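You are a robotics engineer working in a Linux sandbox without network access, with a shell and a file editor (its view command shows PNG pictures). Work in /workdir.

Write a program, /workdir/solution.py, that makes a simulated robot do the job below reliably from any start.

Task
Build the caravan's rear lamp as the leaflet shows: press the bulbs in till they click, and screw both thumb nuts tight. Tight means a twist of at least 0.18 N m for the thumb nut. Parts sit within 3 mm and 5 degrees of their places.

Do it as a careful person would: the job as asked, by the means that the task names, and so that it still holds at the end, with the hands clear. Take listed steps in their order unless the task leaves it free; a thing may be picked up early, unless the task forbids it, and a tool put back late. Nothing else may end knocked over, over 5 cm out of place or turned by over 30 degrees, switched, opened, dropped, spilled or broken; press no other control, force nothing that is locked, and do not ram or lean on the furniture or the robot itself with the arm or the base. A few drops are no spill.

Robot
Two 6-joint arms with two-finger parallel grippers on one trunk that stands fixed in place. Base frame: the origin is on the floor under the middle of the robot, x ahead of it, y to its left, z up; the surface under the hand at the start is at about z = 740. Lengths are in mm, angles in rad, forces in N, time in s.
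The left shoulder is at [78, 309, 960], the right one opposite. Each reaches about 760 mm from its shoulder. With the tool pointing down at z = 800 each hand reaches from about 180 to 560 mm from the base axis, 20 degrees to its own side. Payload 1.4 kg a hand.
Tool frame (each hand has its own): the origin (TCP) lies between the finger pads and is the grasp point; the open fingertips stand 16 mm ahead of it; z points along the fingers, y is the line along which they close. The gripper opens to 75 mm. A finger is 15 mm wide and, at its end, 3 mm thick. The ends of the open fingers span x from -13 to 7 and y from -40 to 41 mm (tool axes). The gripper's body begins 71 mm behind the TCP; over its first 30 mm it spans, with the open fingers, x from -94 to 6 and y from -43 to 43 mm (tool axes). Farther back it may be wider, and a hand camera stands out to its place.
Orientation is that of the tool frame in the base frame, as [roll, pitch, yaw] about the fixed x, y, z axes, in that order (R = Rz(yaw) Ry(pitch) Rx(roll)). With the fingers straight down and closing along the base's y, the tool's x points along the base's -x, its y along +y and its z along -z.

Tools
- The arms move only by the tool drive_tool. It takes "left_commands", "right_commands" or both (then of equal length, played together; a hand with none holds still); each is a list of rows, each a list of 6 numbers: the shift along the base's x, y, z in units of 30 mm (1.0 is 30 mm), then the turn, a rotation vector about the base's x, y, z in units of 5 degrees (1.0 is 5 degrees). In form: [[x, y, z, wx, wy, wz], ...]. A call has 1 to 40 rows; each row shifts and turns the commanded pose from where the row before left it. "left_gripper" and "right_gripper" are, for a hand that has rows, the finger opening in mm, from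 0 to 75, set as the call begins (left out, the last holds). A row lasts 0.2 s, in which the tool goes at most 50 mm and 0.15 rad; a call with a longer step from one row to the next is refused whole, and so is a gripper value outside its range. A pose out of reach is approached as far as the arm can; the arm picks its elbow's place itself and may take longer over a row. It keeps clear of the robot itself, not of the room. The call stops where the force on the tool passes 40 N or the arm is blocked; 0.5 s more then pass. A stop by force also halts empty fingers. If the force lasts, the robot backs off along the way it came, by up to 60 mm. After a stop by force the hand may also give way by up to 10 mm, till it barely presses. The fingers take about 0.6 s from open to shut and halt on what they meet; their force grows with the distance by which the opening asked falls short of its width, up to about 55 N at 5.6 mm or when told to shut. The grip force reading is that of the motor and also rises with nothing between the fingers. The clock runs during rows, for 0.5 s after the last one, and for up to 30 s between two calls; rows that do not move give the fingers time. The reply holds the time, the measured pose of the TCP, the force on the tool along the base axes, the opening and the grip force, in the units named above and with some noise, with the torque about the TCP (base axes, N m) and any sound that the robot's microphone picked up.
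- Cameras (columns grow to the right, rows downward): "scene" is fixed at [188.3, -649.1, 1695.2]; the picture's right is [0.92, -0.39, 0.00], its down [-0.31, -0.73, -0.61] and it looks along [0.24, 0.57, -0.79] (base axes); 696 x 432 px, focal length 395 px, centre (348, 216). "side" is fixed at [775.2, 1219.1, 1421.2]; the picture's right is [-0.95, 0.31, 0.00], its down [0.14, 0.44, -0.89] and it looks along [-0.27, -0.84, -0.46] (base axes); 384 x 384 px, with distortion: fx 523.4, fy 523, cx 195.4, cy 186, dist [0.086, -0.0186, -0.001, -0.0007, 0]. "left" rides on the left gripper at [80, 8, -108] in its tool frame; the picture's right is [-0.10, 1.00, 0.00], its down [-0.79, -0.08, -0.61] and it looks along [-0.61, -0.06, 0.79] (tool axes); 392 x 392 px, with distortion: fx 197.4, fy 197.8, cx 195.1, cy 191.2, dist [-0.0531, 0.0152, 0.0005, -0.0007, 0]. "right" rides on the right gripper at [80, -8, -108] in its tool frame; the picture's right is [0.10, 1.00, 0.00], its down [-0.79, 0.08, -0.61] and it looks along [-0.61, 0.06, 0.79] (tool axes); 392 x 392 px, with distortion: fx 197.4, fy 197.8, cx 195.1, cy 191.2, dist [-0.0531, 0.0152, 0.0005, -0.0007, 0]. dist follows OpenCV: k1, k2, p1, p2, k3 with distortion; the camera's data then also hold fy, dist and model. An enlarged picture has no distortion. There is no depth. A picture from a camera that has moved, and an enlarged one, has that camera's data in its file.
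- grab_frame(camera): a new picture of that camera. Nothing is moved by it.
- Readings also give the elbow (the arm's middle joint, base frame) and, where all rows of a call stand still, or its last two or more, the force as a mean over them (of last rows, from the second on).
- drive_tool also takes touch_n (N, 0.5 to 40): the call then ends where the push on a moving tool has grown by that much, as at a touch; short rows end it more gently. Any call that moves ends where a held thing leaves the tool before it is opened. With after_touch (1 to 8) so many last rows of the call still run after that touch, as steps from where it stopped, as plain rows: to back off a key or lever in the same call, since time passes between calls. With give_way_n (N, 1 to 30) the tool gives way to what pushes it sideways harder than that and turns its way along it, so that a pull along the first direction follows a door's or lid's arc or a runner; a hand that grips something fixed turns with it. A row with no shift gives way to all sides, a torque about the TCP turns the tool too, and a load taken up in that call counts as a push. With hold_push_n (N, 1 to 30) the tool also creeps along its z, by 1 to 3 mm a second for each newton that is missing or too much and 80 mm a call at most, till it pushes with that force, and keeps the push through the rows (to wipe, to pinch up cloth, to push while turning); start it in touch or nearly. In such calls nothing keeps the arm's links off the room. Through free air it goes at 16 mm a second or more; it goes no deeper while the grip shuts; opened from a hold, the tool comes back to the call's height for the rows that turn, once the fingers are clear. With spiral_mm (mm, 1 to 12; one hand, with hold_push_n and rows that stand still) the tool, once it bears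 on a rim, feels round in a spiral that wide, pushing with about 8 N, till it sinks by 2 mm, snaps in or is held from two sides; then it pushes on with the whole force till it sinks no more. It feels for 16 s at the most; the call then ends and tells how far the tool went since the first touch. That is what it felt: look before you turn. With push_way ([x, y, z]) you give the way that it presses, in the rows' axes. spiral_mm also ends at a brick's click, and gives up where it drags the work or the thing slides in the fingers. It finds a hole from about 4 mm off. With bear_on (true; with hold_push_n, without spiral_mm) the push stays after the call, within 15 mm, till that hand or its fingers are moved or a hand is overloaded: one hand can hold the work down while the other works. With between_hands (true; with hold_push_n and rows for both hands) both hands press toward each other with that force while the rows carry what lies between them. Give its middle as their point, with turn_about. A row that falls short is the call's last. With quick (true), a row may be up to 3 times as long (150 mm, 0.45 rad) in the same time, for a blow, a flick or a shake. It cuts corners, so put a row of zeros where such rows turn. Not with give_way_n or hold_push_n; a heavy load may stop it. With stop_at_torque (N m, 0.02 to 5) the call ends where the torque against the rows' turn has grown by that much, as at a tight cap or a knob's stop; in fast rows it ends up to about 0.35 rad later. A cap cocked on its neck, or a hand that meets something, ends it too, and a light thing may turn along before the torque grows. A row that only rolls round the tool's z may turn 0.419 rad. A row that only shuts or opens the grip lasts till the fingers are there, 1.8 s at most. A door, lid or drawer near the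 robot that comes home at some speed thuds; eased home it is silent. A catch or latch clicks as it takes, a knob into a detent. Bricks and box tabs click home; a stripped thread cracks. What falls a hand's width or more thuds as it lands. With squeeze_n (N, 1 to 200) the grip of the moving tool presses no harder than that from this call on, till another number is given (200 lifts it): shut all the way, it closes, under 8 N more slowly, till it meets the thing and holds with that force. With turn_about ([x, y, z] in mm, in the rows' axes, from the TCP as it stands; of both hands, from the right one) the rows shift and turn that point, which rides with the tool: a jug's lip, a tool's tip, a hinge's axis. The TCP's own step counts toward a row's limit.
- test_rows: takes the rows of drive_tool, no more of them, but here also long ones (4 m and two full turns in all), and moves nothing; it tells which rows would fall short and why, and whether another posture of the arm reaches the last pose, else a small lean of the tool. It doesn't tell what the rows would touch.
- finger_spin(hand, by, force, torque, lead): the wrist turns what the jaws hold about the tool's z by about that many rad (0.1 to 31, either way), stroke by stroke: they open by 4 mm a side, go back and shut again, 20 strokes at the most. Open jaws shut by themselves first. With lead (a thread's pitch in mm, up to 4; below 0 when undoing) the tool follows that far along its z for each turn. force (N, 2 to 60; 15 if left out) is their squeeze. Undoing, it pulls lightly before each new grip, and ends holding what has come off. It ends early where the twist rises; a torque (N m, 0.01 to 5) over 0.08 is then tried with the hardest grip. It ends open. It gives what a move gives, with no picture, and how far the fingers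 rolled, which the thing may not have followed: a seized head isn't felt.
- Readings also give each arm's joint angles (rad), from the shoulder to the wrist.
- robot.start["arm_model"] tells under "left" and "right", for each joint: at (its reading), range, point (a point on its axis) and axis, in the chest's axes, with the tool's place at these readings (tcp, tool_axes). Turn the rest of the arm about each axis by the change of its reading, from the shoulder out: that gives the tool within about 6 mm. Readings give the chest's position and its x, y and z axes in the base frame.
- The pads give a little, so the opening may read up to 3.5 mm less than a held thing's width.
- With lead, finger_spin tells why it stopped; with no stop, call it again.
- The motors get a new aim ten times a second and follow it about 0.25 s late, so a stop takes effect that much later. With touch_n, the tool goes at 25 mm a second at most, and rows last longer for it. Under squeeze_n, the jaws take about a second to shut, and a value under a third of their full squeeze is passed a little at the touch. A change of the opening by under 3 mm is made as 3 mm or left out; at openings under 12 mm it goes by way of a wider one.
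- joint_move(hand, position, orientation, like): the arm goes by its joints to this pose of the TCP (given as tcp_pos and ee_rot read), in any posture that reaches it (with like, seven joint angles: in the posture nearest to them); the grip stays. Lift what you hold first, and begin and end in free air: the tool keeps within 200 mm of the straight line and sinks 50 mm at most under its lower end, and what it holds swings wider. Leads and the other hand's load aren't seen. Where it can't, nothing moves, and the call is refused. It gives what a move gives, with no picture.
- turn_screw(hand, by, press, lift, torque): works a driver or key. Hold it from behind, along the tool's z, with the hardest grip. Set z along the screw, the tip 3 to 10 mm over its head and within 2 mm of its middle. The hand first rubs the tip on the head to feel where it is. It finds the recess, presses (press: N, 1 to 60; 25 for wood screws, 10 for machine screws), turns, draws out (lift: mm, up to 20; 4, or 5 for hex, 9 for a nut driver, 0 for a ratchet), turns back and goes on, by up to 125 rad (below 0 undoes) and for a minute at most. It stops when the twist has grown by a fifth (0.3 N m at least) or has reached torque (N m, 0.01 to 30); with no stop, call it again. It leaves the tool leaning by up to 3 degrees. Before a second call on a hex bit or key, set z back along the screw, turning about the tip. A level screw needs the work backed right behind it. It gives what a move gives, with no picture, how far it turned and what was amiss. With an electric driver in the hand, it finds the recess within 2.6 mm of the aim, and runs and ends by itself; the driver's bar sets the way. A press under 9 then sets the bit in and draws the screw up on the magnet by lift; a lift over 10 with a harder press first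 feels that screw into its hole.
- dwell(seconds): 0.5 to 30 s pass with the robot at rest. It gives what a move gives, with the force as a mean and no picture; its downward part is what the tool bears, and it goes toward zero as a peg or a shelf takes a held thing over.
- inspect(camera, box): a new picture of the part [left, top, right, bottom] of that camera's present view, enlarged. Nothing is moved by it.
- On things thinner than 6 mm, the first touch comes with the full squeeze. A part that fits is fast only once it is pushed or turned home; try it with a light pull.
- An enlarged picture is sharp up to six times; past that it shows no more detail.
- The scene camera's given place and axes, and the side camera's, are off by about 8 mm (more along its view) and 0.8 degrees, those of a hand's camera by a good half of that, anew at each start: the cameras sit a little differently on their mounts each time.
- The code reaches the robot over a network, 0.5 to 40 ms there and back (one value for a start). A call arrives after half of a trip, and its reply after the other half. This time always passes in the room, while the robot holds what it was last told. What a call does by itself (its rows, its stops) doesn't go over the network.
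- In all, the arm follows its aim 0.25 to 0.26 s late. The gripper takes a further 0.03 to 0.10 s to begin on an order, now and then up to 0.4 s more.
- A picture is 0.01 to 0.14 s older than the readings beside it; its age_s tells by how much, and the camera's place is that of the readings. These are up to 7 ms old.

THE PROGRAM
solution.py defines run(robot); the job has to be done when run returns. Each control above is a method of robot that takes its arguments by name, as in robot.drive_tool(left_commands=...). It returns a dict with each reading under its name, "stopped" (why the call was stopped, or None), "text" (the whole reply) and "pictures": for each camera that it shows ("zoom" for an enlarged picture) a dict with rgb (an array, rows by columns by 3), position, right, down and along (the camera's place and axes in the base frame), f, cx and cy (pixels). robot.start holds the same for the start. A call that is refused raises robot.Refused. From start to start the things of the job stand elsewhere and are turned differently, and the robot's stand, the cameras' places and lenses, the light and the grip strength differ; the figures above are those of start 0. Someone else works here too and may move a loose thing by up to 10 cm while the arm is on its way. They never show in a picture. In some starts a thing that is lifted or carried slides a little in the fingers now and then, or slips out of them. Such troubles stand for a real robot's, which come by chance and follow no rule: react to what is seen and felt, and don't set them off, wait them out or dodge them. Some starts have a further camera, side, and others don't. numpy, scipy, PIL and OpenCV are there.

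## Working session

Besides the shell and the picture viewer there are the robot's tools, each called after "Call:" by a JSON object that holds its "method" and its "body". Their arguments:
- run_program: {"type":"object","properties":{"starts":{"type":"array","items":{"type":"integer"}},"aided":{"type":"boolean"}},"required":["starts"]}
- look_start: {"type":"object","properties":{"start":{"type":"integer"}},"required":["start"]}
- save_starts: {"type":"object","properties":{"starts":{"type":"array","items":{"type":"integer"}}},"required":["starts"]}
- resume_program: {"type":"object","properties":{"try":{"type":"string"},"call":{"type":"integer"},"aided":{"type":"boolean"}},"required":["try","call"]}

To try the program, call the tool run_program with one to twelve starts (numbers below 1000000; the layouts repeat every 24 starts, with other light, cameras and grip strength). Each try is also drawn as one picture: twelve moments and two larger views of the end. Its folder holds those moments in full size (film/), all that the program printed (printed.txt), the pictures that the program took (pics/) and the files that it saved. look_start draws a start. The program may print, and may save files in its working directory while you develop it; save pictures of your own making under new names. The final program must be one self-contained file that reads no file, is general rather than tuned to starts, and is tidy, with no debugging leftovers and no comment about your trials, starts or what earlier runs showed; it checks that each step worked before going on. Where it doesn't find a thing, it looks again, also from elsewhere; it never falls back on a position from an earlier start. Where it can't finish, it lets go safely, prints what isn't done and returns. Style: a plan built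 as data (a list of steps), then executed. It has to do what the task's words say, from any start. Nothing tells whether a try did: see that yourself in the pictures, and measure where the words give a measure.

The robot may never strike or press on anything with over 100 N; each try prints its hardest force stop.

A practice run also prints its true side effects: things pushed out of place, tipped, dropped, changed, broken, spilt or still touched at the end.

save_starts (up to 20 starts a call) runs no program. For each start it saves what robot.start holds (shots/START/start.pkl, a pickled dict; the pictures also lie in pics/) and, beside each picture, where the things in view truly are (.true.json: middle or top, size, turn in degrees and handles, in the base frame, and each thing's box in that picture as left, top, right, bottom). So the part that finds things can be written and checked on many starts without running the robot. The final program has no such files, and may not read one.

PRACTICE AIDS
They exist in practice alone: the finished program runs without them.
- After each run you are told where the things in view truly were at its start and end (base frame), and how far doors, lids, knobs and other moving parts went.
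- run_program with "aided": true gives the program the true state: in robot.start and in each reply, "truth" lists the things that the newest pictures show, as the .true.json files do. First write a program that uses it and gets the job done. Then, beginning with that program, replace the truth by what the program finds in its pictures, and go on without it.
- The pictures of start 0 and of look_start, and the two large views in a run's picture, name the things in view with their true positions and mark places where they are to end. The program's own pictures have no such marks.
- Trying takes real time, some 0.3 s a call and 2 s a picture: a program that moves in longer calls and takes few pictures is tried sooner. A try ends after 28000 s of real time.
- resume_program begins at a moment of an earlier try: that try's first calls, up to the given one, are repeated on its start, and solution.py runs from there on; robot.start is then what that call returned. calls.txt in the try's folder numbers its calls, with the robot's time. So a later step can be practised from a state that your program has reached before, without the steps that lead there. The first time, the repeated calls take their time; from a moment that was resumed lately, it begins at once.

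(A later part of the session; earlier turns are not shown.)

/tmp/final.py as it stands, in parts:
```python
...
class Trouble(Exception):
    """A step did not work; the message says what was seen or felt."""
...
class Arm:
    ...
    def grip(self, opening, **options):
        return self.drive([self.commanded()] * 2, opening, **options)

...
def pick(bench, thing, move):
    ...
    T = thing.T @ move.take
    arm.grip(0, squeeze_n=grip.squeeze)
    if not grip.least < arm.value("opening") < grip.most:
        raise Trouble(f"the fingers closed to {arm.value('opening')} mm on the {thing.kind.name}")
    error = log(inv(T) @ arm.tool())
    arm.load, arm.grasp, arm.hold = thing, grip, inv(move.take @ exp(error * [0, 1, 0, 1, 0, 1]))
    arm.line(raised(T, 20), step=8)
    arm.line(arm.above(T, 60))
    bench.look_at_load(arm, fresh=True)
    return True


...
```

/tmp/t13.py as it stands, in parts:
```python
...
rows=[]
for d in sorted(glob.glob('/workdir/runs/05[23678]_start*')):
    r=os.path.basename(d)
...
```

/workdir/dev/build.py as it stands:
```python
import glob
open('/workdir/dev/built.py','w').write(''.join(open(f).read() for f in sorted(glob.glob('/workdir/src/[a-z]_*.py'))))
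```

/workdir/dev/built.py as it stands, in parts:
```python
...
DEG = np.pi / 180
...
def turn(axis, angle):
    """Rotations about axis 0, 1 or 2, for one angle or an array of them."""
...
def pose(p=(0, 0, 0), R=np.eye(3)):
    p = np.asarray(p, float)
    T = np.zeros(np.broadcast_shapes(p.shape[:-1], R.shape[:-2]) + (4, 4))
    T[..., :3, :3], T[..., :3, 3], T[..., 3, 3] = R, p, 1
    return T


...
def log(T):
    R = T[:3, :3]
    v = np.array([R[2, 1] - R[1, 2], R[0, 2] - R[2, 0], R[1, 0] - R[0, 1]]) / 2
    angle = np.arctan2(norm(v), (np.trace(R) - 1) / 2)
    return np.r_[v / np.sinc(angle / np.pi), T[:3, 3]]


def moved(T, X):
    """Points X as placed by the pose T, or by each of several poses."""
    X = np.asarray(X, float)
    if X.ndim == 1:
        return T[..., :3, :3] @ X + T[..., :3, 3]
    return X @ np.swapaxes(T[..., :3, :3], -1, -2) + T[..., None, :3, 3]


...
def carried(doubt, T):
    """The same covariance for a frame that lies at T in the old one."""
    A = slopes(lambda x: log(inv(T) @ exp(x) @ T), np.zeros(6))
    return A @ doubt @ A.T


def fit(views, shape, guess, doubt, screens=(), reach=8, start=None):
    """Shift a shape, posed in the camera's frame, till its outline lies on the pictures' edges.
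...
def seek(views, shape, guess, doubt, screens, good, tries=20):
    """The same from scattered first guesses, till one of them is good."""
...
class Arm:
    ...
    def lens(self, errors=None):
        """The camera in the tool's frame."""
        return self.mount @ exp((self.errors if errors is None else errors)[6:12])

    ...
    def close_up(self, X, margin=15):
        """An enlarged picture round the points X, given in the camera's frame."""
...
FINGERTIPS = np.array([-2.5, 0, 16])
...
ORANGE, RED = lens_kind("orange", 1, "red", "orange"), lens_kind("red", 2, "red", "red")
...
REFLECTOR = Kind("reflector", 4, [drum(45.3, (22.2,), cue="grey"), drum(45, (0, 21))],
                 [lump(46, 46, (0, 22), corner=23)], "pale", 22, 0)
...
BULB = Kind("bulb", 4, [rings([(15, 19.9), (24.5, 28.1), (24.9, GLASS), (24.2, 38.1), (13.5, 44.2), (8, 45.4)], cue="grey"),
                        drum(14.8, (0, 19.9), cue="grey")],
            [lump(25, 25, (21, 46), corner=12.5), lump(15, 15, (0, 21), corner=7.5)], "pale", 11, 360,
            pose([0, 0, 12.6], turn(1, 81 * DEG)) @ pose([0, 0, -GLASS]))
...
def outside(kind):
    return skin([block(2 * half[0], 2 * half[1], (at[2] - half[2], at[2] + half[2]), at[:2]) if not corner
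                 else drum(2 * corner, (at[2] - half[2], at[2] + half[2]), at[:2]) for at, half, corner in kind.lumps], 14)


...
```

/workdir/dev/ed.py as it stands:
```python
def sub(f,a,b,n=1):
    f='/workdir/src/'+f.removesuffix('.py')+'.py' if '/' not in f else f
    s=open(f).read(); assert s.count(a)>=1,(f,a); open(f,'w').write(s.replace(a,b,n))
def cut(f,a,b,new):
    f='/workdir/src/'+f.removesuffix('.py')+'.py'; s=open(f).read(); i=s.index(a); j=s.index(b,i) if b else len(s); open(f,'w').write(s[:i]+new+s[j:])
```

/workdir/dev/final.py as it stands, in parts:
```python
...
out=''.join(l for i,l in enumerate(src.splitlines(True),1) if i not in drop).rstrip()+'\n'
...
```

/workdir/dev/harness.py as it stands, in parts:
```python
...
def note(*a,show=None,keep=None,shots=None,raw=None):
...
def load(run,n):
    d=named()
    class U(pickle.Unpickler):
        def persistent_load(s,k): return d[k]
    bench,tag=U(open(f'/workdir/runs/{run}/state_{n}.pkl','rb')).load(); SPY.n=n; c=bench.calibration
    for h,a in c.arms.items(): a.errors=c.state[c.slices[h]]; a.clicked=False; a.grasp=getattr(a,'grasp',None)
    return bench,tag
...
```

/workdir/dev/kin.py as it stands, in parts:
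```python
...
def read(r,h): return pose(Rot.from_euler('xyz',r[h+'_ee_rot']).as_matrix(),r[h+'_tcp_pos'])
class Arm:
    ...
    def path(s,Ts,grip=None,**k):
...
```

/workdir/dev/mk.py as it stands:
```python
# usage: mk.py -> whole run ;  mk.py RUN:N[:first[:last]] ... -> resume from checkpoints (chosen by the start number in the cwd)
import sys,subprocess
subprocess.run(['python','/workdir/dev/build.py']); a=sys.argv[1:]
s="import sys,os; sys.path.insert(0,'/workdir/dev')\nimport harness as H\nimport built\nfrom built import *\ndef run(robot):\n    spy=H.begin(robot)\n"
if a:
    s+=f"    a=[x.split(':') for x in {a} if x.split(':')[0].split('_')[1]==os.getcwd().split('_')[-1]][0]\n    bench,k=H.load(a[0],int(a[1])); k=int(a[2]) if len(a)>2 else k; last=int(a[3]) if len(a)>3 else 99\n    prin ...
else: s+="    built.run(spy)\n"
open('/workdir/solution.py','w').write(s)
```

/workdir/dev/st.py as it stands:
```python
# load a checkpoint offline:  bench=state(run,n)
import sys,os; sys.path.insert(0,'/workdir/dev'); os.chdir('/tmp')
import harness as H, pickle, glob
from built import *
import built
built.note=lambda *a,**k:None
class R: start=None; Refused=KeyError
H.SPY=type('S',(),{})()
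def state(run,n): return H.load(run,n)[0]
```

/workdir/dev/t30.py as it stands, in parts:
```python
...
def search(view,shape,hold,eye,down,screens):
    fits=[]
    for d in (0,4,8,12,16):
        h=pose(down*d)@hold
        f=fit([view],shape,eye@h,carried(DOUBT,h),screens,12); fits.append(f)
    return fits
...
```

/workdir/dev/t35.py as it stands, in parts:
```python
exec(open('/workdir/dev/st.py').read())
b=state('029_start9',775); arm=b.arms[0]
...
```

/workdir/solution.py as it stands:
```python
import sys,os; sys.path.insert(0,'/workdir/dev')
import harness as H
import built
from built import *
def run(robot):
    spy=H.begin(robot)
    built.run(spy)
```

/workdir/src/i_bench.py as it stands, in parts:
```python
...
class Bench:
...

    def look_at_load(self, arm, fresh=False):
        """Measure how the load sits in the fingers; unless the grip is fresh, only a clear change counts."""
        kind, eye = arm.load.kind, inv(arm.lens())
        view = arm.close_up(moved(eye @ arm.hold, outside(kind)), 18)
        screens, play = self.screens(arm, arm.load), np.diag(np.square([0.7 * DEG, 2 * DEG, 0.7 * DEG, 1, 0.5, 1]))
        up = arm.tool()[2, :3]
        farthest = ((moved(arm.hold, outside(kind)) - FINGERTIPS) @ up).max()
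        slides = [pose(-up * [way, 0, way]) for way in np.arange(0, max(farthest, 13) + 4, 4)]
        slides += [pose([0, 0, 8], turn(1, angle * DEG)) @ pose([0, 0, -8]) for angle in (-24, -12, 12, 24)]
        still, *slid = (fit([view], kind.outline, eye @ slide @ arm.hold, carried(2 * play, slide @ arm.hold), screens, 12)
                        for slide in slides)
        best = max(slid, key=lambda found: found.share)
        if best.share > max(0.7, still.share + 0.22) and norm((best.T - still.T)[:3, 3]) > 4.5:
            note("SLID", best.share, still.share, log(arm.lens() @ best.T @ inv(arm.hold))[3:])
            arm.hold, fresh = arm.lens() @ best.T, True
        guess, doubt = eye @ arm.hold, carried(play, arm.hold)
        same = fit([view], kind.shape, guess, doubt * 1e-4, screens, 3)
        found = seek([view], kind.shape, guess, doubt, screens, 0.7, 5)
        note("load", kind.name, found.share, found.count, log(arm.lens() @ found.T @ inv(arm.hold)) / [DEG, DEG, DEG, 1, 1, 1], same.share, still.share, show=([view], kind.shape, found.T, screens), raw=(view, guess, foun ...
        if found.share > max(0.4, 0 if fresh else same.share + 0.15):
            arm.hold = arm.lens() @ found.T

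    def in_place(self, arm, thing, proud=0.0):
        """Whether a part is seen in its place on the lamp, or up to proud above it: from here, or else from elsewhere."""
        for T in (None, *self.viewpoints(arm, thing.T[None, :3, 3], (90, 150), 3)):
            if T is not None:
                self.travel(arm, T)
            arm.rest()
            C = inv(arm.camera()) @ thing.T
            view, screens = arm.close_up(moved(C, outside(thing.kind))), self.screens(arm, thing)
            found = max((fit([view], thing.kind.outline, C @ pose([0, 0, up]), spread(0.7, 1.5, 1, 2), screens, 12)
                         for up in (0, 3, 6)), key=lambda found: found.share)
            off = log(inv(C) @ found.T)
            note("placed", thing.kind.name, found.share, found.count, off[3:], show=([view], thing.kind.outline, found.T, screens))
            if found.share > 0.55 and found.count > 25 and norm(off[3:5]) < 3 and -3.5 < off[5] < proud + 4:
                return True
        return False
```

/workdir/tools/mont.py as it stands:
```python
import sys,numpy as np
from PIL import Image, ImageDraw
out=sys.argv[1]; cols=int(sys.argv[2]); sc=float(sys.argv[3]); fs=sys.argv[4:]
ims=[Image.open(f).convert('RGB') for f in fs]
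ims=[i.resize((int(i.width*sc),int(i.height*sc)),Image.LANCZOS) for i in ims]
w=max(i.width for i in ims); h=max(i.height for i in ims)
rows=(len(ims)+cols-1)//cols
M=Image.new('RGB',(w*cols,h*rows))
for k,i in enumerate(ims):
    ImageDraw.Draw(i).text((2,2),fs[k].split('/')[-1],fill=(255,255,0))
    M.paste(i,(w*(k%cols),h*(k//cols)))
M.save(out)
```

View /tmp/m.png

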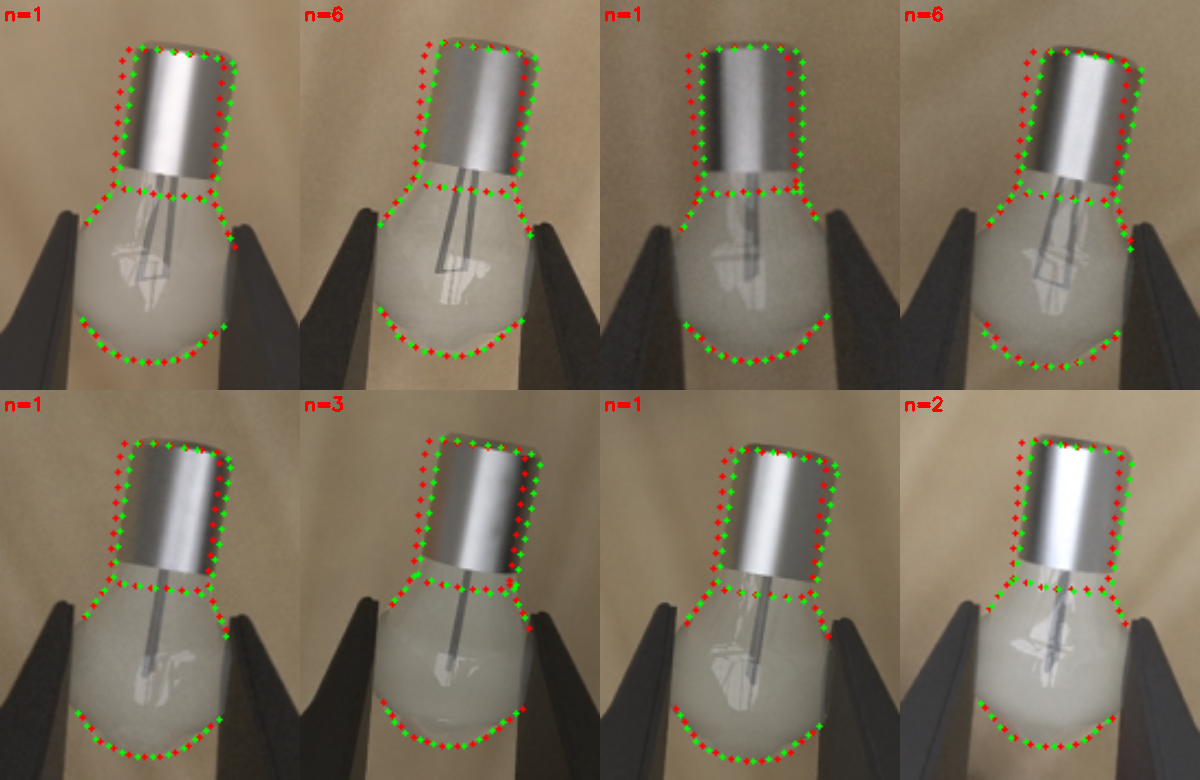

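```bash
cd /workdir && cp -r src src_bak6 && PYTHONPATH=dev python - <<'E'
from ed import *
s=open('/workdir/src/i_bench.py').read()
a=s.index('    def look_at_load'); b=s.index('    def in_place')
new='''    def look_at_load(self, arm, fresh=False):
        """Measure how the load sits in the fingers; unless the grip is fresh, only a clear change counts."""
        kind, eye, up = arm.load.kind, inv(arm.lens()), arm.tool()[2, :3]
        view, screens = arm.close_up(moved(eye @ arm.hold, outside(kind)), 18), self.screens(arm, arm.load)
        shape, skew, good = (kind.outline, 3, 0.85) if kind is BULB else (kind.shape, 0.7, 0.7)     # a ball can sit askew
        play = np.diag(np.square([skew * DEG, 2 * DEG, skew * DEG, 1, 0.5, 1]))
        farthest = ((moved(arm.hold, outside(kind)) - FINGERTIPS) @ up).max()
        slides = [pose(-up * [way, 0, way]) for way in np.arange(4, max(farthest, 13) + 4, 4)]
        slides += [pose([0, 0, 8], turn(1, angle * DEG)) @ pose([0, 0, -8]) for angle in (-24, -12, 12, 24)]
        still = seek([view], kind.outline, eye @ arm.hold, carried(2 * play, arm.hold), screens, 0.85, 6)
        best = max((fit([view], kind.outline, eye @ slide @ arm.hold, carried(2 * play, slide @ arm.hold), screens, 12)
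                    for slide in slides), key=lambda found: found.share)
        if best.share > max(0.7, still.share + 0.22) and norm((best.T - still.T)[:3, 3]) > 4.5:
            note("SLID", best.share, still.share, log(arm.lens() @ best.T @ inv(arm.hold))[3:])
            arm.hold, fresh = arm.lens() @ best.T, True
        guess, doubt = eye @ arm.hold, carried(play, arm.hold)
        same = fit([view], shape, guess, doubt * 1e-4, screens, 3)
        found = seek([view], shape, guess, doubt, screens, good, 8)
        note("load", kind.name, found.share, found.count, log(arm.lens() @ found.T @ inv(arm.hold)) / [DEG, DEG, DEG, 1, 1, 1], same.share, still.share, show=([view], kind.shape, found.T, screens), raw=(view, guess, found.T, arm.hold, arm.tool(), screens))
        if found.share > max(0.4, 0 if fresh else same.share + 0.15):
            arm.hold = arm.lens() @ found.T

'''
open('/workdir/src/i_bench.py','w').write(s[:a]+new+s[b:])
E
python dev/build.py; cat > /tmp/t17.py <<'E'
exec(open('/workdir/dev/st.py').read())
from types import SimpleNamespace as NS
ev=[]
built.note=lambda *a,**k: ev.append(a)
def look(kind,raw,hold,fresh):
    view,guess,found,h0,tool,screens=raw; lens=h0@inv(guess)
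    arm=NS(load=NS(kind=kind),lens=lambda:lens,tool=lambda:tool,hold=hold,close_up=lambda *a:view)
    ev.clear(); Bench.look_at_load(NS(screens=lambda *a:screens),arm,fresh)
    return arm.hold,any(e[0]=='SLID' for e in ev),ev[-1][2]
rows=pickle.load(open('/tmp/bulbs.pkl','rb')); ref=iter(np.load('/tmp/o.npy')); out=[]
for r,ld,n,slid,raws in rows:
    if slid: continue
    o=next(ref); h1,s1,sh=look(BULB,raws[0],raws[0][3],True); h2,s2,_=look(BULB,raws[1],h1,False)
    out.append((h1[1,3]-o[4],norm((h1-raws[-1][3])[[0,2],3]),norm((h2-h1)[:3,3]),s1,s2,sh))
o=np.array(out); print('rms',np.sqrt((o**2).mean(0)).round(2),'max',abs(o).max(0).round(2),'n>0.7',(abs(o[:,0])>.7).sum(),(o[:,2]>.7).sum())
for r,n,kind,prev in (('053_start44',782,ORANGE,782),('057_start73',417,REFLECTOR,None),('057_start79',179,REFLECTOR,None),('057_start79',300,BULB,None),('056_start68',533,BULB,None),('058_start80',361,BULB,None),('058_start89',586,BULB,None)):
    fs=sorted(glob.glob(f'/workdir/runs/{r}/o/*_load.pkl')); i=[int(os.path.basename(f)[:4]) for f in fs].index(n)
    raw=pickle.load(open(fs[i],'rb'))[1]; p=pickle.load(open(fs[i-1],'rb'))[1]; hold=raw[3] if prev else p[3]
    h,s,sh=look(kind,raw,hold,False); print(r,n,kind.name,s,round(sh,2),(h-hold)[:3,3].round(1))
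E
python /tmp/t17.py
```

```text
rms [0.2 0.5 0.4 0.  0.  0.8] max [2.3 2.1 2.5 0.  0.  0.9] n>0.7 1 7
053_start44 782 orange lens True 0.76 [14.8  0.5 32.2]
057_start73 417 reflector True 0.35 [-0.9 -0.1  8.1]
057_start79 179 reflector False 0.49 [ 0.6 -0.   1. ]
057_start79 300 bulb False 0.4 [ 0.6 -1.8  0.2]
056_start68 533 bulb False 0.78 [0.4 1.4 0.2]
058_start80 361 bulb False 0.78 [-0.1  1.6 -0.1]
058_start89 586 bulb False 0.85 [ 0.1 -1.1 -0.1]
```

```bash
cd /workdir && PYTHONPATH=dev python - <<'E'
from ed import *
sub('i_bench','''        shape, skew, good = (kind.outline, 3, 0.85) if kind is BULB else (kind.shape, 0.7, 0.7)     # a ball can sit askew
''','''        ball = kind is BULB                  # a ball can sit askew between the pads
        shape, skew, good = (kind.outline, 3, 0.85) if ball else (kind.shape, 0.7, 0.7)
''')
sub('i_bench','''screens, 0.85, 6)''','''screens, good, 6 if ball else 1)''')
sub('i_bench','''screens, good, 8)''','''screens, good, 10 if ball else 5)''')
E
python dev/build.py; sed -i 's/^    out.append((h1/    if norm((h2-h1)[:3,3])>.7: print(r,n,(h2-h1)[:3,3].round(1),round(sh,2),round(ev[-1][2],2),round(ev[-1][5],2))\n&/' /tmp/t17.py; python /tmp/t17.py
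```

```text
052_start18 1 [ 0.8 -2.3  0.2] 0.58 0.74 0.38
052_start20 1 [ 0.4 -0.7  0.1] 0.73 0.77 0.58
052_start22 1 [0.8 1.6 0.2] 0.7 0.79 0.25
057_start76 1 [-0.3 -0.8 -0.2] 0.82 0.79 0.38
057_start78 1 [ 0.5 -0.7  0.2] 0.72 0.71 0.54
058_start81 1 [ 0.2 -0.3 -1.6] 0.7 0.85 0.64
058_start85 4 [-1.7  0.2  1. ] 0.63 0.85 0.52
rms [0.2 0.5 0.4 0.  0.  0.8] max [2.3 2.2 2.5 0.  0.  0.9] n>0.7 1 7
053_start44 782 orange lens True 0.76 [14.8  0.5 32.2]
057_start73 417 reflector True 0.36 [-0.9 -0.1  8.1]
057_start79 179 reflector False 0.49 [0.6 0.  1. ]
057_start79 300 bulb False 0.42 [ 0.7 -1.9  0.3]
056_start68 533 bulb False 0.78 [0.4 1.4 0.2]
058_start80 361 bulb False 0.78 [-0.1  1.6 -0.1]
058_start89 586 bulb False 0.85 [ 0.1 -1.1 -0.2]
```

```bash
cd /workdir; grep -A14 '^#66[78] ' runs/058_start81/calls.log | grep -E '^#|right_(tcp_pos|force|joint)|stopped' | cut -c1-200 | head -14; sed -n 668p runs/058_start81/calls.txt | cut -c1-200; python dev/mk.py
```

```text
#667 drive_tool {'right_commands': 3}
#668 drive_tool {'right_commands': 5}
stopped in row 5 (right hand): the force on the tool passed its limit at 40 N (the readings are from after the stop); the commanded pose is now the measured one
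#669 joint_move {'hand': 'right', 'position': [637.0, -215.9, 779.2], 'orientation': [-2.838, -0.23, -1.518], 'like': [0.297, 1.351, 0.0, 0.548, 0.993, 1.859, -1.396]}
#670 drive_tool {'right_commands': 2, 'right_gripper': 57.1}
#671 drive_tool {'right_commands': 4}
#672 drive_tool {'right_commands': 3}
668 976.9 s drive_tool
```

Call:
{"method": "run_program", "body": {"starts": [93,94,95,96,97,105]}}

```text
start 93: the program ran to its end; ended at 1792 s after 1008 calls; force stops 0; side effects: none; picture: runs/059_start93/film.png
truly, at the start (base frame, mm): lamp reflector middle [379.0, 26.0, 751.0], turned 153.0 degrees; orange lens middle [619.0, -218.0, 769.0], turned 33.0 degrees; lamp reflector middle [489.0, 282.0, 751.0], turned 15.0 degrees; red lens middle [344.0, 159.0, 769.0], turned 123.0 degrees; lamp reflector middle [438.0, -477.0, 751.0], turned 48.0 degrees; white lens middle [473.0, 409.0, 769.0], turned -173.0 degrees; lamp reflector middle [342.0, -295.0, 751.0], turned -83.0 degrees; red lens middle [345.0, -98.0, 769.0], turned -179.0 degrees; lens frame middle [621.0, 245.0, 746.0], turned 93.0 degrees; light bulb middle [758.0, -344.0, 751.0], turned -102.0 degrees; light bulb middle [448.0, -211.0, 751.0], turned -157.0 degrees; light bulb middle [598.0, -98.0, 751.0], turned -139.0 degrees; light bulb middle [404.0, -135.0, 751.0], turned -39.0 degrees; thumb nut middle [345.0, 259.0, 748.0], turned 115.0 degrees; thumb nut middle [336.0, 434.0, 748.0], turned 160.0 degrees; bulb holder middle [540.0, -355.0, 748.0], turned -90.0 degrees
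truly, at the end (base frame, mm): lamp reflector middle [495.0, 81.0, 776.0], turned 70.0 degrees; orange lens middle [495.0, 143.0, 789.0], turned -90.0 degrees; lamp reflector middle [494.0, 143.0, 776.0], turned -113.0 degrees; red lens middle [495.0, 81.0, 789.0], turned 90.0 degrees; white lens middle [495.0, 19.0, 789.0], turned 90.0 degrees; red lens middle [495.0, -43.0, 789.0], turned -90.0 degrees; lens frame middle [495.0, 50.0, 770.0], turned 90.0 degrees; light bulb middle [495.0, -43.0, 788.0], turned 178.0 degrees; light bulb middle [495.0, 19.0, 788.0], turned -175.0 degrees; light bulb middle [495.0, 143.0, 788.0], turned -160.0 degrees; thumb nut middle [495.0, -110.0, 784.0], turned 149.0 degrees; thumb nut middle [495.0, 210.0, 784.0], turned 54.0 degrees; bulb holder middle [540.0, -355.0, 748.0], turned -90.0 degrees
The lamp is built.

start 94: the program ran to its end; ended at 2277 s after 1353 calls; force stops 0; side effects: none; picture: runs/059_start94/film.png
truly, at the start (base frame, mm): lamp reflector middle [492.0, 467.0, 751.0], turned -96.0 degrees; orange lens middle [317.0, -216.0, 769.0], turned 71.0 degrees; lamp reflector middle [317.0, 48.0, 751.0], turned 40.0 degrees; red lens middle [406.0, 259.0, 769.0], turned -180.0 degrees; lamp reflector middle [707.0, -322.0, 751.0], turned 150.0 degrees; white lens middle [649.0, 248.0, 769.0], turned 61.0 degrees; lamp reflector middle [611.0, -302.0, 751.0], turned -107.0 degrees; red lens middle [381.0, -380.0, 769.0], turned -8.0 degrees; lens frame middle [661.0, -32.0, 746.0], turned -96.0 degrees; light bulb middle [755.0, -425.0, 751.0], turned -11.0 degrees; light bulb middle [433.0, -526.0, 751.0], turned -8.0 degrees; light bulb middle [654.0, -514.0, 751.0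], turned -129.0 degrees; light bulb middle [499.0, -357.0, 751.0], turned -98.0 degrees; thumb nut middle [523.0, 271.0, 748.0], turned 51.0 degrees; thumb nut middle [501.0, 393.0, 748.0], turned 74.0 degrees; bulb holder middle [540.0, -455.0, 748.0], turned -90.0 degrees
truly, at the end (base frame, mm): lamp reflector middle [495.0, 42.0, 776.0], turned 173.0 degrees; orange lens middle [495.0, 43.0, 789.0], turned 90.0 degrees; lamp reflector middle [495.0, -18.0, 776.0], turned 101.0 degrees; red lens middle [495.0, -19.0, 789.0], turned 90.0 degrees; lamp reflector middle [494.0, -143.0, 776.0], turned -150.0 degrees; white lens middle [495.0, -81.0, 789.0], turned 90.0 degrees; lamp reflector middle [495.0, -82.0, 776.0], turned -13.0 degrees; red lens middle [495.0, -143.0, 789.0], turned 90.0 degrees; lens frame middle [495.0, -51.0, 770.0], turned -90.0 degrees; light bulb middle [495.0, -143.0, 788.0], turned -154.0 degrees; light bulb middle [495.0, -19.0, 788.0], turned -178.0 degrees; light bulb middle [495.0, 43.0, 788.0], turned 169.0 degrees; thumb nut middle [495.0, -210.0, 784.0], turned -170.0 degrees; thumb nut middle [495.0, 110.0, 784.0], turned -33.0 degrees; bulb holder middle [540.0, -455.0, 748.0], turned -90.0 degrees
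reflector 3 over its socket: the fingers closed to 0.0 mm on the reflector
bulb 4 in its socket: the bulb does not go into its seat
The lamp is built.

start 95: the program ran to its end; ended at 1864 s after 1070 calls; force stops 0; side effects: none; picture: runs/059_start95/film.png
truly, at the start (base frame, mm): lamp reflector middle [263.0, 351.0, 751.0], turned -18.0 degrees; orange lens middle [485.0, -186.0, 769.0], turned 78.0 degrees; lamp reflector middle [626.0, 578.0, 751.0], turned -154.0 degrees; red lens middle [472.0, 560.0, 769.0], turned 53.0 degrees; lamp reflector middle [477.0, -425.0, 751.0], turned -1.0 degrees; white lens middle [447.0, 356.0, 769.0], turned 142.0 degrees; lamp reflector middle [366.0, -69.0, 751.0], turned -9.0 degrees; red lens middle [361.0, 62.0, 769.0], turned -173.0 degrees; lens frame middle [620.0, 69.0, 746.0], turned -97.0 degrees; light bulb middle [369.0, -256.0, 751.0], turned -112.0 degrees; light bulb middle [716.0, -361.0, 751.0], turned 57.0 degrees; light bulb middle [402.0, -351.0, 751.0], turned -95.0 degrees; light bulb middle [654.0, -162.0, 751.0], turned -155.0 degrees; thumb nut middle [687.0, 456.0, 748.0], turned -33.0 degrees; thumb nut middle [618.0, 321.0, 748.0], turned 59.0 degrees; bulb holder middle [540.0, -305.0, 748.0], turned -90.0 degrees
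truly, at the end (base frame, mm): lamp reflector middle [494.0, 131.0, 776.0], turned -180.0 degrees; orange lens middle [495.0, 193.0, 789.0], turned 90.0 degrees; lamp reflector middle [495.0, 194.0, 776.0], turned 132.0 degrees; red lens middle [495.0, 131.0, 789.0], turned -90.0 degrees; lamp reflector middle [494.0, 7.0, 776.0], turned 83.0 degrees; white lens middle [495.0, 69.0, 789.0], turned 90.0 degrees; lamp reflector middle [494.0, 69.0, 776.0], turned -102.0 degrees; red lens middle [495.0, 8.0, 789.0], turned 90.0 degrees; lens frame middle [495.0, 100.0, 770.0], turned -90.0 degrees; light bulb middle [495.0, 131.0, 788.0], turned -169.0 degrees; light bulb middle [495.0, 69.0, 788.0], turned -170.0 degrees; light bulb middle [495.0, 193.0, 788.0], turned -179.0 degrees; thumb nut middle [495.0, 260.0, 784.0], turned -137.0 degrees; thumb nut middle [495.0, -60.0, 784.0], turned -39.0 degrees; bulb holder middle [540.0, -305.0, 748.0], turned -90.0 degrees
The lamp is built.

start 96: the program ran to its end; ended at 1948 s after 1128 calls; force stops 0; side effects: none; picture: runs/059_start96/film.png
truly, at the start (base frame, mm): lamp reflector middle [647.0, 442.0, 751.0], turned -9.0 degrees; orange lens middle [373.0, -143.0, 769.0], turned -35.0 degrees; lamp reflector middle [539.0, 493.0, 751.0], turned -49.0 degrees; red lens middle [347.0, 253.0, 769.0], turned 174.0 degrees; lamp reflector middle [432.0, -240.0, 751.0], turned 173.0 degrees; white lens middle [459.0, 268.0, 769.0], turned 157.0 degrees; lamp reflector middle [569.0, -275.0, 751.0], turned -87.0 degrees; red lens middle [660.0, -311.0, 769.0], turned -58.0 degrees; lens frame middle [669.0, -37.0, 746.0], turned -94.0 degrees; light bulb middle [655.0, -400.0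, 751.0], turned -30.0 degrees; light bulb middle [547.0, -526.0, 751.0], turned -63.0 degrees; light bulb middle [492.0, -278.0, 751.0], turned -134.0 degrees; light bulb middle [379.0, -306.0, 751.0], turned -179.0 degrees; thumb nut middle [582.0, 305.0, 748.0], turned -55.0 degrees; thumb nut middle [687.0, 301.0, 748.0], turned 67.0 degrees; bulb holder middle [540.0, -405.0, 748.0], turned -90.0 degrees
truly, at the end (base frame, mm): lamp reflector middle [494.0, 31.0, 776.0], turned -78.0 degrees; orange lens middle [495.0, 93.0, 789.0], turned -90.0 degrees; lamp reflector middle [494.0, 93.0, 776.0], turned -56.0 degrees; red lens middle [495.0, 31.0, 789.0], turned 90.0 degrees; lamp reflector middle [495.0, -30.0, 776.0], turned -101.0 degrees; white lens middle [495.0, -31.0, 789.0], turned 90.0 degrees; lamp reflector middle [495.0, -93.0, 776.0], turned 101.0 degrees; red lens middle [495.0, -93.0, 789.0], turned 90.0 degrees; lens frame middle [494.0, -1.0, 770.0], turned -90.0 degrees; light bulb middle [495.0, -31.0, 788.0], turned -171.0 degrees; light bulb middle [495.0, -93.0, 788.0], turned -88.0 degrees; light bulb middle [495.0, 93.0, 788.0], turned -169.0 degrees; light bulb middle [495.0, 31.0, 788.0], turned -169.0 degrees; thumb nut middle [495.0, 160.0, 784.0], turned -55.0 degrees; thumb nut middle [495.0, -160.0, 784.0], turned -63.0 degrees; bulb holder middle [540.0, -405.0, 748.0], turned -90.0 degrees
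bulb 4 in its socket: the bulb is not where it was
The lamp is built.

start 97: the program ran to its end; ended at 1920 s after 1057 calls; force stops 0; side effects: none; picture: runs/059_start97/film.png
truly, at the start (base frame, mm): lamp reflector middle [673.0, 331.0, 751.0], turned 49.0 degrees; orange lens middle [394.0, 60.0, 769.0], turned -69.0 degrees; lamp reflector middle [440.0, 567.0, 751.0], turned 98.0 degrees; red lens middle [649.0, 449.0, 769.0], turned 105.0 degrees; lamp reflector middle [683.0, -3.0, 751.0], turned -8.0 degrees; white lens middle [517.0, 445.0, 769.0], turned 7.0 degrees; lamp reflector middle [291.0, 30.0, 751.0], turned -52.0 degrees; red lens middle [301.0, -263.0, 769.0], turned -1.0 degrees; lens frame middle [587.0, 100.0, 746.0], turned 90.0 degrees; light bulb middle [717.0, -248.0, 751.0], turned 77.0 degrees; light bulb middle [454.0, -221.0, 751.0], turned -117.0 degrees; light bulb middle [528.0, -126.0, 751.0], turned -64.0 degrees; light bulb middle [410.0, -145.0, 751.0], turned -89.0 degrees; thumb nut middle [361.0, 232.0, 748.0], turned -62.0 degrees; thumb nut middle [388.0, 462.0, 748.0], turned -11.0 degrees; bulb holder middle [540.0, -305.0, 748.0], turned -90.0 degrees
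truly, at the end (base frame, mm): lamp reflector middle [494.0, 132.0, 776.0], turned 119.0 degrees; orange lens middle [495.0, 193.0, 789.0], turned -90.0 degrees; lamp reflector middle [494.0, 193.0, 776.0], turned -91.0 degrees; red lens middle [495.0, 8.0, 789.0], turned -90.0 degrees; lamp reflector middle [495.0, 8.0, 776.0], turned 34.0 degrees; white lens middle [495.0, 69.0, 789.0], turned -90.0 degrees; lamp reflector middle [495.0, 69.0, 776.0], turned -6.0 degrees; red lens middle [494.0, 131.0, 789.0], turned -90.0 degrees; lens frame middle [495.0, 99.0, 770.0], turned 90.0 degrees; light bulb middle [495.0, 7.0, 788.0], turned -153.0 degrees; light bulb middle [495.0, 69.0, 788.0], turned -153.0 degrees; light bulb middle [495.0, 193.0, 788.0], turned 159.0 degrees; light bulb middle [495.0, 131.0, 788.0], turned 146.0 degrees; thumb nut middle [495.0, -60.0, 784.0], turned -47.0 degrees; thumb nut middle [495.0, 260.0, 784.0], turned 61.0 degrees; bulb holder middle [540.0, -305.0, 748.0], turned -90.0 degrees
The lamp is built.

start 105: the program ran to its end; ended at 2062 s after 1229 calls; force stops 1, the hardest at 40 N; side effects: none; picture: runs/059_start105/film.png
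truly, at the start (base frame, mm): lamp reflector middle [624.0, 455.0, 751.0], turned 50.0 degrees; orange lens middle [407.0, -455.0, 769.0], turned -109.0 degrees; lamp reflector middle [351.0, 230.0, 751.0], turned -147.0 degrees; red lens middle [420.0, 421.0, 769.0], turned 147.0 degrees; lamp reflector middle [388.0, 10.0, 751.0], turned 175.0 degrees; white lens middle [684.0, 319.0, 769.0], turned 164.0 degrees; lamp reflector middle [314.0, -105.0, 751.0], turned -83.0 degrees; red lens middle [529.0, -323.0, 769.0], turned 167.0 degrees; lens frame middle [625.0, 61.0, 746.0], turned -89.0 degrees; light bulb middle [639.0, -231.0, 751.0], turned -77.0 degrees; light bulb middle [783.0, -395.0, 751.0], turned -59.0 degrees; light bulb middle [457.0, -254.0, 751.0], turned -69.0 degrees; light bulb middle [351.0, -174.0, 751.0], turned -146.0 degrees; thumb nut middle [375.0, 127.0, 748.0], turned 54.0 degrees; thumb nut middle [698.0, 417.0, 748.0], turned 62.0 degrees
truly, at the end (base frame, mm): lamp reflector middle [495.0, 92.0, 776.0], turned -60.0 degrees; orange lens middle [495.0, 93.0, 789.0], turned 90.0 degrees; lamp reflector middle [494.0, 31.0, 776.0], turned 120.0 degrees; red lens middle [495.0, 31.0, 789.0], turned 90.0 degrees; lamp reflector middle [494.0, -31.0, 776.0], turned -94.0 degrees; white lens middle [495.0, -31.0, 789.0], turned 90.0 degrees; lamp reflector middle [495.0, -94.0, 776.0], turned 7.0 degrees; red lens middle [495.0, -93.0, 789.0], turned -90.0 degrees; lens frame middle [495.0, -1.0, 770.0], turned -90.0 degrees; light bulb middle [495.0, -31.0, 788.0], turned 134.0 degrees; light bulb middle [495.0, -93.0, 788.0], turned -146.0 degrees; light bulb middle [495.0, 31.0, 788.0], turned 145.0 degrees; light bulb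 middle [495.0, 93.0, 788.0], turned -180.0 degrees; thumb nut middle [495.0, -160.0, 784.0], turned -19.0 degrees; thumb nut middle [495.0, 160.0, 784.0], turned -40.0 degrees; bulb holder middle [540.0, -405.0, 748.0], turned -90.0 degrees
bulb 3 in its socket: stopped in row 7 (right hand): the force on the tool passed its limit at 40 N (the readings are from after the stop); the commanded pose is now the measured one
bulb 4 in its socket: the bulb is not where it was
thumb nut 1 on its stud: the fingers closed to 0.0 mm on the thumb nut
The lamp is built.
```

```bash
cd /workdir && python dev/final.py; n=$(tools/lg 059_start105 STOPPED 60 | head -1 | sed 's/#\([0-9]*\).*/\1/'); tools/sh 059_start105 $((n-9)) $n | cut -c1-150 | tail -6; grep -E "^#($((n-1))|$n|$((n+1))) " runs/059_start105/calls.log | cut -c1-220; sed 's/05\[23678\]/059/' /tmp/t13.py > /tmp/t13b.py; python /tmp/t13b.py | head -5; n=$(tools/lg 059_start94 'TROUBLE bulb' 60 | head -1 | sed 's/#\([0-9]*\).*/\1/'); tools/lg 059_start94 'move|INSERT|load|SLID|TROUBLE|gripped' 170 | awk -v n=$n '{k=substr($1,2)+0; if (k>n-110 && k<n+110) print}' | cut -c1-125
```

```text
unused in find_lamp {'step'}
unused in find_parts {'step'}
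unused in look_over {'step'}
1813 lines; long: [] note left: 0
#416 654s look bulb (0, array([-5.2, -0.5,  0. ]))
#416 654s move bulb [ 630.9 -253.5  747.4] 1.15 right True 43 15.39 69.00
#419 657s ways [(0, 0.59)]
#419 657s look bulb (0, array([2.2, 0.8, 0. ]))
#422 662s STOPPED row 7 (right hand): the force on the tool passed its limit at 40 N (the readings are from after the stop)
#422 662s TROUBLE bulb 3 in its socket row 7 (right hand): the force on the tool passed its limit at 40 N (the readings are f
#421 drive_tool {'right_commands': 4}
#422 drive_tool {'right_commands': 9}
#423 joint_move {'hand': 'right', 'position': [630.9, -216.2, 768.6], 'orientation': [-2.866, -0.209, -1.517], 'like': [0.293, 1.351, 0.0, 0.576, 0.988, 1.833, -1.391]}
25 Counter({(1, False): 23, (7, True): 1, (6, False): 1})
slid before []
slid after []
(7, True, False, False, 63.0, 0.21, '059_start94', '#574')
(6, False, False, False, 69.0, 0.82, '059_start95', '#373')
#605 925s INSERT 0 [11.7  1.1 15.8] 13 [-2.6, -1.2, 7.5] [  4.9  41.4  22.4  78.8 -16.3   9.9]
#608 927s load bulb 0.41 70 [ 4.  -0.4 -2.3  0.  -0.5  0.4] 0.25 0.38
#622 951s INSERT 1 [15.3  3.5 19.7] 13 [-2.4, -2.1, 8.6] [ 9.  45.  31.3 78.3 -3.4  8.9]
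#625 953s load bulb 0.38 64 [ 0.7 -1.6 -1.4 -4.7  0.  -2.5] 0.19 0.37
#639 978s INSERT 1 [14.4  6.5 20.1] 13 [-0.3, -0.2, 8.5] [  1.   44.3  29.3  84.2 -19.9  -8.5]
#642 980s load bulb 0.43 63 [ 2.7  0.6 -1.   2.2 -0.4  1.4] 0.28 0.47
#656 1006s INSERT 1 [8.7 2.7 9.2] 13 [0.1, 0.5, 7.3] [ -0.8  28.3  26.5  69.1 -18.4  -3.4]
#659 1007s load bulb 0.52 65 [-2.  -0.2  0.6  2.4  0.2  0.8] 0.33 0.51
#673 1031s INSERT 1 [ 5.2 -1.6  6.6] 13 [-2.1, -2.3, 7.6] [  5.5  35.3  19.3  48.1 -14.   -3.3]
#676 1033s load bulb 0.38 73 [ 0.6 -0.4 -3.  -0.9  0.1 -0.2] 0.35 0.46
#690 1057s INSERT 1 [ 5.4 -0.1  6. ] 13 [0.7, -1.1, 6.7] [ 6.6 30.4 17.9 61.2 -5.6  2.8]
#693 1059s load bulb 0.40 63 [-0.   0.1 -0.8  0.7  0.1  0.3] 0.24 0.36
#707 1084s INSERT 1 [4.4 3.4 8. ] 13 [-3.8, -0.7, 6.7] [ -7.3  33.6   3.6  68.  -24.7  -1.1]
#710 1087s TROUBLE bulb 4 in its socket the bulb does not go into its seat
#714 1095s load bulb 0.24 79 [-3.7  1.3  1.9  2.6  0.4  1.6] 0.16 0.24
#770 1149s move bulb [ 463.7 -258.9  747.4] 1.30 right True 43 18.00 63.00
#781 1176s gripped 23.80 30.10
#784 1178s load bulb 0.75 67 [-1.5 -0.4  0.9 -0.8  0.2 -0.5] 0.35 0.75
#787 1187s load bulb 0.72 71 [ 0.  -0.6 -0.4  1.1  0.1 -0.7] 0.76 0.73
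#795 1198s INSERT 0 [ 0.5 -0.3 -1.3] 13 [2.2, 0.6, 2.5] [ 2.6 21.4  8.1 43.8 -3.7  0.2]
#819 1232s move orange lens [ 311.5 -218.   740. ] 2.32 right True 75 32.00 32.00
```

```bash
cd /workdir && tools/sh 059_start94 560 592 'settle|travel|aim|lamp' | cut -c1-130 | head -16; for r in 059_start94 059_start105; do n=$(tools/lg $r 'closed to' 60 | head -1 | sed 's/#\([0-9]*\).*/\1/'); tools/lg $r 'move|look|reached|gripped' 120 | awk -v n=$n '{k=substr($1,2)+0; if (k>n-14 && k<n+55) print}'; done; python tools/mont.py /tmp/m.png 4 0.55 $(ls runs/059_start94/o/05[789]*_{look,load}.* 2>/dev/null | grep -v pkl | sort | head -4); ls runs/059_start94/o/05[789]*_{look,load}.* | grep -v pkl | sort | head -4
```

```text
#562 839s reached [-2.4 -0.1 -2.4]
#563 841s gripped 23.80 24.30
#566 843s load bulb 0.79 35 [-1.5 -1.  -0.5 -0.8  0.  -0.3] 0.40 0.80
#568 851s load bulb 0.91 36 [ 0.  -0.1 -0.1  0.2 -0.   0. ] 0.87 0.91
#570 855s set down [-1.8 -0.8 -1.2]
#574 859s move bulb [383.7 -61.3 747.4] 1.23 right True 43 18.00 63.00
#578 872s ways [(0, 0.55)]
#578 872s look bulb (0, array([-1.7,  1.1,  0. ]))
#584 885s reached [ 0.2 -0.5 -1.8]
#585 887s gripped 23.80 29.50
#588 889s load bulb 0.21 72 [ 5.3 -0.4 -2.5 -1.8 -0.7 -0.4] 0.08 0.25
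#591 900s load bulb 0.38 72 [ 5.1  0.2 -5.6  1.5 -0.4  1.4] 0.14 0.42
#224 328s move reflector [ 603.9 -308.4  740. ] 2.02 right True 64 20.00 20.00
#227 334s look reflector (0, array([1.1, 0.7, 0. ]))
#230 338s reached [-0.6  0.6  0.7]
#231 342s gripped 0.00 28.80
#285 390s move reflector [ 581.5 -224.4  740. ] 2.07 right True 64 16.00 16.00
#944 1454s move thumb nut [686.4 419.5 740. ] 1.71 left True 46 40.00 40.00
#947 1460s look thumb nut (0, array([ 1.3, -2. ,  0. ]))
#950 1467s reached [0.9 0.2 1.5]
#951 1470s gripped 0.00 9.70
#1005 1519s move thumb nut [671.3 359.1 740. ] 1.78 left True 46 36.00 36.00
runs/059_start94/o/0578_look.png
runs/059_start94/o/0588_load.png
runs/059_start94/o/0591_load.png
```

View /tmp/m.png

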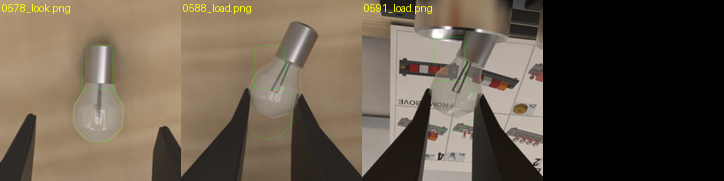

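```bash
cd /workdir && cat > /tmp/t18.py <<'E'
import subprocess,re,glob,os,collections,numpy as np
D=collections.defaultdict(list)
for d in sorted(glob.glob('/workdir/runs/05[236789]_start*')):
    r=os.path.basename(d)
    L=subprocess.run(['tools/lg',r,'move|gripped|load |INSERT','200'],capture_output=True,text=True,cwd='/workdir').stdout.splitlines()
    for i,l in enumerate(L):
        if ' load ' in l and 'gripped' in L[i-1]:
            m=re.search(r'load (\D+) ([\d.]+) (\d+) \[.*\] ([\d.]+) ([\d.]+)',l)
            if m.group(1)=='bulb' and r<'059': continue
            j=i+1
            while j<len(L) and ' move ' not in L[j]: j+=1
            D[m.group(1)].append((max(float(m.group(2)),float(m.group(5))),int(m.group(3)),sum('INSERT' in x for x in L[i:j]),r[2:]+l.split()[0]))
for k,v in D.items(): print(k,len(v),sorted(v)[:3])
E
python /tmp/t18.py
```

```text
reflector 190 [(0.63, 68, 1, '7_start77#230'), (0.66, 65, 1, '9_start105#243'), (0.69, 53, 0, '8_start83#247')]
orange lens 59 [(0.4, 174, 0, '6_start66#636'), (0.61, 175, 0, '3_start42#544'), (0.66, 173, 0, '2_start18#575')]
red lens 85 [(0.71, 178, 0, '8_start85#717'), (0.73, 178, 0, '7_start72#757'), (0.74, 172, 0, '3_start37#647')]
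white lens 52 [(0.59, 194, 0, '3_start42#732'), (0.62, 193, 0, '2_start18#688'), (0.64, 194, 0, '8_start89#871')]
frame 74 [(0.8, 325, 2, '3_start42#836'), (0.81, 312, 3, '8_start89#1043'), (0.81, 326, 2, '8_start82#851')]
thumb nut 92 [(0.62, 55, 0, '8_start83#1055'), (0.79, 54, 1, '3_start36#1091'), (0.79, 54, 1, '3_start36#982')]
bulb 42 [(0.25, 72, 7, '9_start94#588'), (0.66, 72, 0, '9_start97#536'), (0.7, 42, 0, '9_start105#554')]
```

```bash
cd /workdir && PYTHONPATH=dev python - <<'E'
from ed import *
sub('i_bench','''        """Measure how the load sits in the fingers; unless the grip is fresh, only a clear change counts."""
''','''        """Measure how the load sits in the fingers; unless the grip is fresh, only a clear change counts.

        Returns whether it could be made out."""
''')
sub('i_bench','''            arm.hold = arm.lens() @ found.T

''','''            arm.hold = arm.lens() @ found.T
        return max(found.share, still.share, best.share) > 0.5

''')
sub('j_hands','''    bench.look_at_load(arm, fresh=True)
    return True
''','''    if not bench.look_at_load(arm, fresh=True) and grip.fits:
        raise Trouble(f"the {thing.kind.name} does not sit in the fingers as it should")
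    return True
''')
E
python dev/build.py; cat > /tmp/t19.py <<'E'
exec(open('/workdir/dev/st.py').read())
from types import SimpleNamespace as NS
for n in (588,784):
    view,guess,found,h0,tool,screens=pickle.load(open(f'/workdir/runs/059_start94/o/{n:04d}_load.pkl','rb'))[1]; lens=h0@inv(guess)
    print(n,[bool(Bench.look_at_load(NS(screens=lambda *a:screens),NS(load=NS(kind=BULB),lens=lambda:lens,tool=lambda:tool,hold=h0,close_up=lambda *a:view),True)) for _ in range(4)])
E
python /tmp/t19.py; python dev/final.py; sed -n 1,135p solution.py
```

```text
588 [False, False, False, False]
784 [True, True, True, True]
unused in find_lamp {'step'}
unused in find_parts {'step'}
unused in look_over {'step'}
1817 lines; long: [] note left: 0
"""Builds the caravan's rear lamp: reflectors, bulbs, lenses, frame and thumb nuts, in the leaflet's order.

The hand cameras find every part by fitting its outline, and sights of the lamp's base calibrate both arms.
PLAN, at the end of the file, lists the steps; each checks its own result and is tried again after a trouble.
Lengths are in mm, angles in rad unless said otherwise, and poses are 4 x 4 matrices.
"""
import copy
import functools
import itertools
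from dataclasses import dataclass, field, replace

import cv2
import numpy as np
from numpy.linalg import inv, norm
from scipy.spatial import ConvexHull

# ---------------------------------------------------------------- geometry

TABLE = 740.0
DEG = np.pi / 180
UP = np.array([0.0, 0.0, 1.0])
RANDOM = np.random.default_rng(1)


class Trouble(Exception):
    """A step did not work; the message says what was seen or felt."""


def turn(axis, angle):
    """Rotations about axis 0, 1 or 2, for one angle or an array of them."""
    c, s = np.cos(angle), np.sin(angle)
    i, j = (axis + 1) % 3, (axis + 2) % 3
    R = np.zeros(np.shape(angle) + (3, 3))
    R[..., axis, axis] = 1
    R[..., i, i], R[..., j, j], R[..., j, i], R[..., i, j] = c, c, s, -s
    return R


def pose(p=(0, 0, 0), R=np.eye(3)):
    p = np.asarray(p, float)
    T = np.zeros(np.broadcast_shapes(p.shape[:-1], R.shape[:-2]) + (4, 4))
    T[..., :3, :3], T[..., :3, 3], T[..., 3, 3] = R, p, 1
    return T


def exp(x):
    """The pose of a six-vector: rotation vector, then shift."""
    return pose(x[3:], cv2.Rodrigues(np.array(x[:3], float))[0])


def log(T):
    R = T[:3, :3]
    v = np.array([R[2, 1] - R[1, 2], R[0, 2] - R[2, 0], R[1, 0] - R[0, 1]]) / 2
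    angle = np.arctan2(norm(v), (np.trace(R) - 1) / 2)
    return np.r_[v / np.sinc(angle / np.pi), T[:3, 3]]


def moved(T, X):
    """Points X as placed by the pose T, or by each of several poses."""
    X = np.asarray(X, float)
    if X.ndim == 1:
        return T[..., :3, :3] @ X + T[..., :3, 3]
    return X @ np.swapaxes(T[..., :3, :3], -1, -2) + T[..., None, :3, 3]


def raised(T, dz):
    return pose([0, 0, dz]) @ T


def on_table(x, y, yaw=0.0):
    return pose([x, y, TABLE], turn(2, yaw))


def yaw_of(T):
    return np.arctan2(T[1, 0], T[0, 0])


def leaning(heading, lean):
    """Fingers down and closing level, tipped toward the heading by lean; the camera trails."""
    return turn(2, heading) @ turn(1, np.pi - np.asarray(lean))


def between(A, B, share):
    """The pose that share of the way from A to B, on a straight line."""
    return A @ exp(log(inv(A) @ B) * share)


def slopes(f, x, step=1e-4):
    y = f(x)
    return np.array([(f(x + step * e) - y) / step for e in np.eye(len(x))]).T


# Joints are counted alike for both arms: waist, shoulder, elbow, pitch, side, roll.
SIDE = {"right": 1, "left": -1}
HUB, UPPER, FORE, WRIST, CRANK = 20.0, 264.0, 252.25, 74.0, 0.2402
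TCP = np.array([44.0, 0.0, 166.3])
LOW = np.array([-2.4, -1.2, 0.55, -1.50, -1.45, -2.02])
STRETCH = 0.13       # how much straighter still the elbow may be for a far part; then the force reading runs wild
HIGH = np.array([2.4, 1.95, 2.95, 1.50, 1.45, 2.02])


def waist(hand):
    return np.array([60.0, -300.0 * SIDE[hand], 960.0])


def forward(hand, q):
    q = np.moveaxis(np.asarray(q), -1, 0)
    angles = q[1], q[1] + q[2] - CRANK, q[1] + q[2] + q[3]
    r = HUB + sum(n * np.sin(a) for n, a in zip((UPPER, FORE, WRIST), angles))
    z = sum(n * np.cos(a) for n, a in zip((UPPER, FORE, WRIST), angles))
    R = turn(2, q[0]) @ turn(1, angles[2]) @ turn(0, q[4]) @ turn(2, q[5])
    return pose(waist(hand) + np.stack([r * np.cos(q[0]), r * np.sin(q[0]), z], -1) + R @ TCP, R)


def inverse(hand, T):
    """Joint angles for tool poses; out of reach, the elbow comes out beyond straight."""
    W = T[..., :3, 3] - T[..., :3, :3] @ TCP - waist(hand)
    swing = np.arctan2(W[..., 1], W[..., 0])
    M = turn(2, -swing) @ T[..., :3, :3]
    pitch = np.arctan2(M[..., 0, 2], M[..., 2, 2]) % (2 * np.pi)
    r = np.hypot(W[..., 0], W[..., 1]) - HUB - WRIST * np.sin(pitch)
    z = W[..., 2] - WRIST * np.cos(pitch)
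    bend = np.arccos(np.clip((r * r + z * z - UPPER ** 2 - FORE ** 2) / (2 * UPPER * FORE), -1, 1))
    shoulder = np.arctan2(r, z) - np.arctan2(FORE * np.sin(bend), UPPER + FORE * np.cos(bend))
    return np.stack([swing, shoulder, bend + CRANK, pitch - shoulder - bend - CRANK,
                     -np.arcsin(M[..., 1, 2]), np.arctan2(M[..., 1, 0], M[..., 1, 1])], -1)


# ---------------------------------------------------------------- shapes in pictures


class Solid:
    """A convex body, or a flat patch. Its cue names the measure that is higher inside its outline."""

    def __init__(self, points, cue=None, rounding=0.0, weight=1.0, glossy=False):
```

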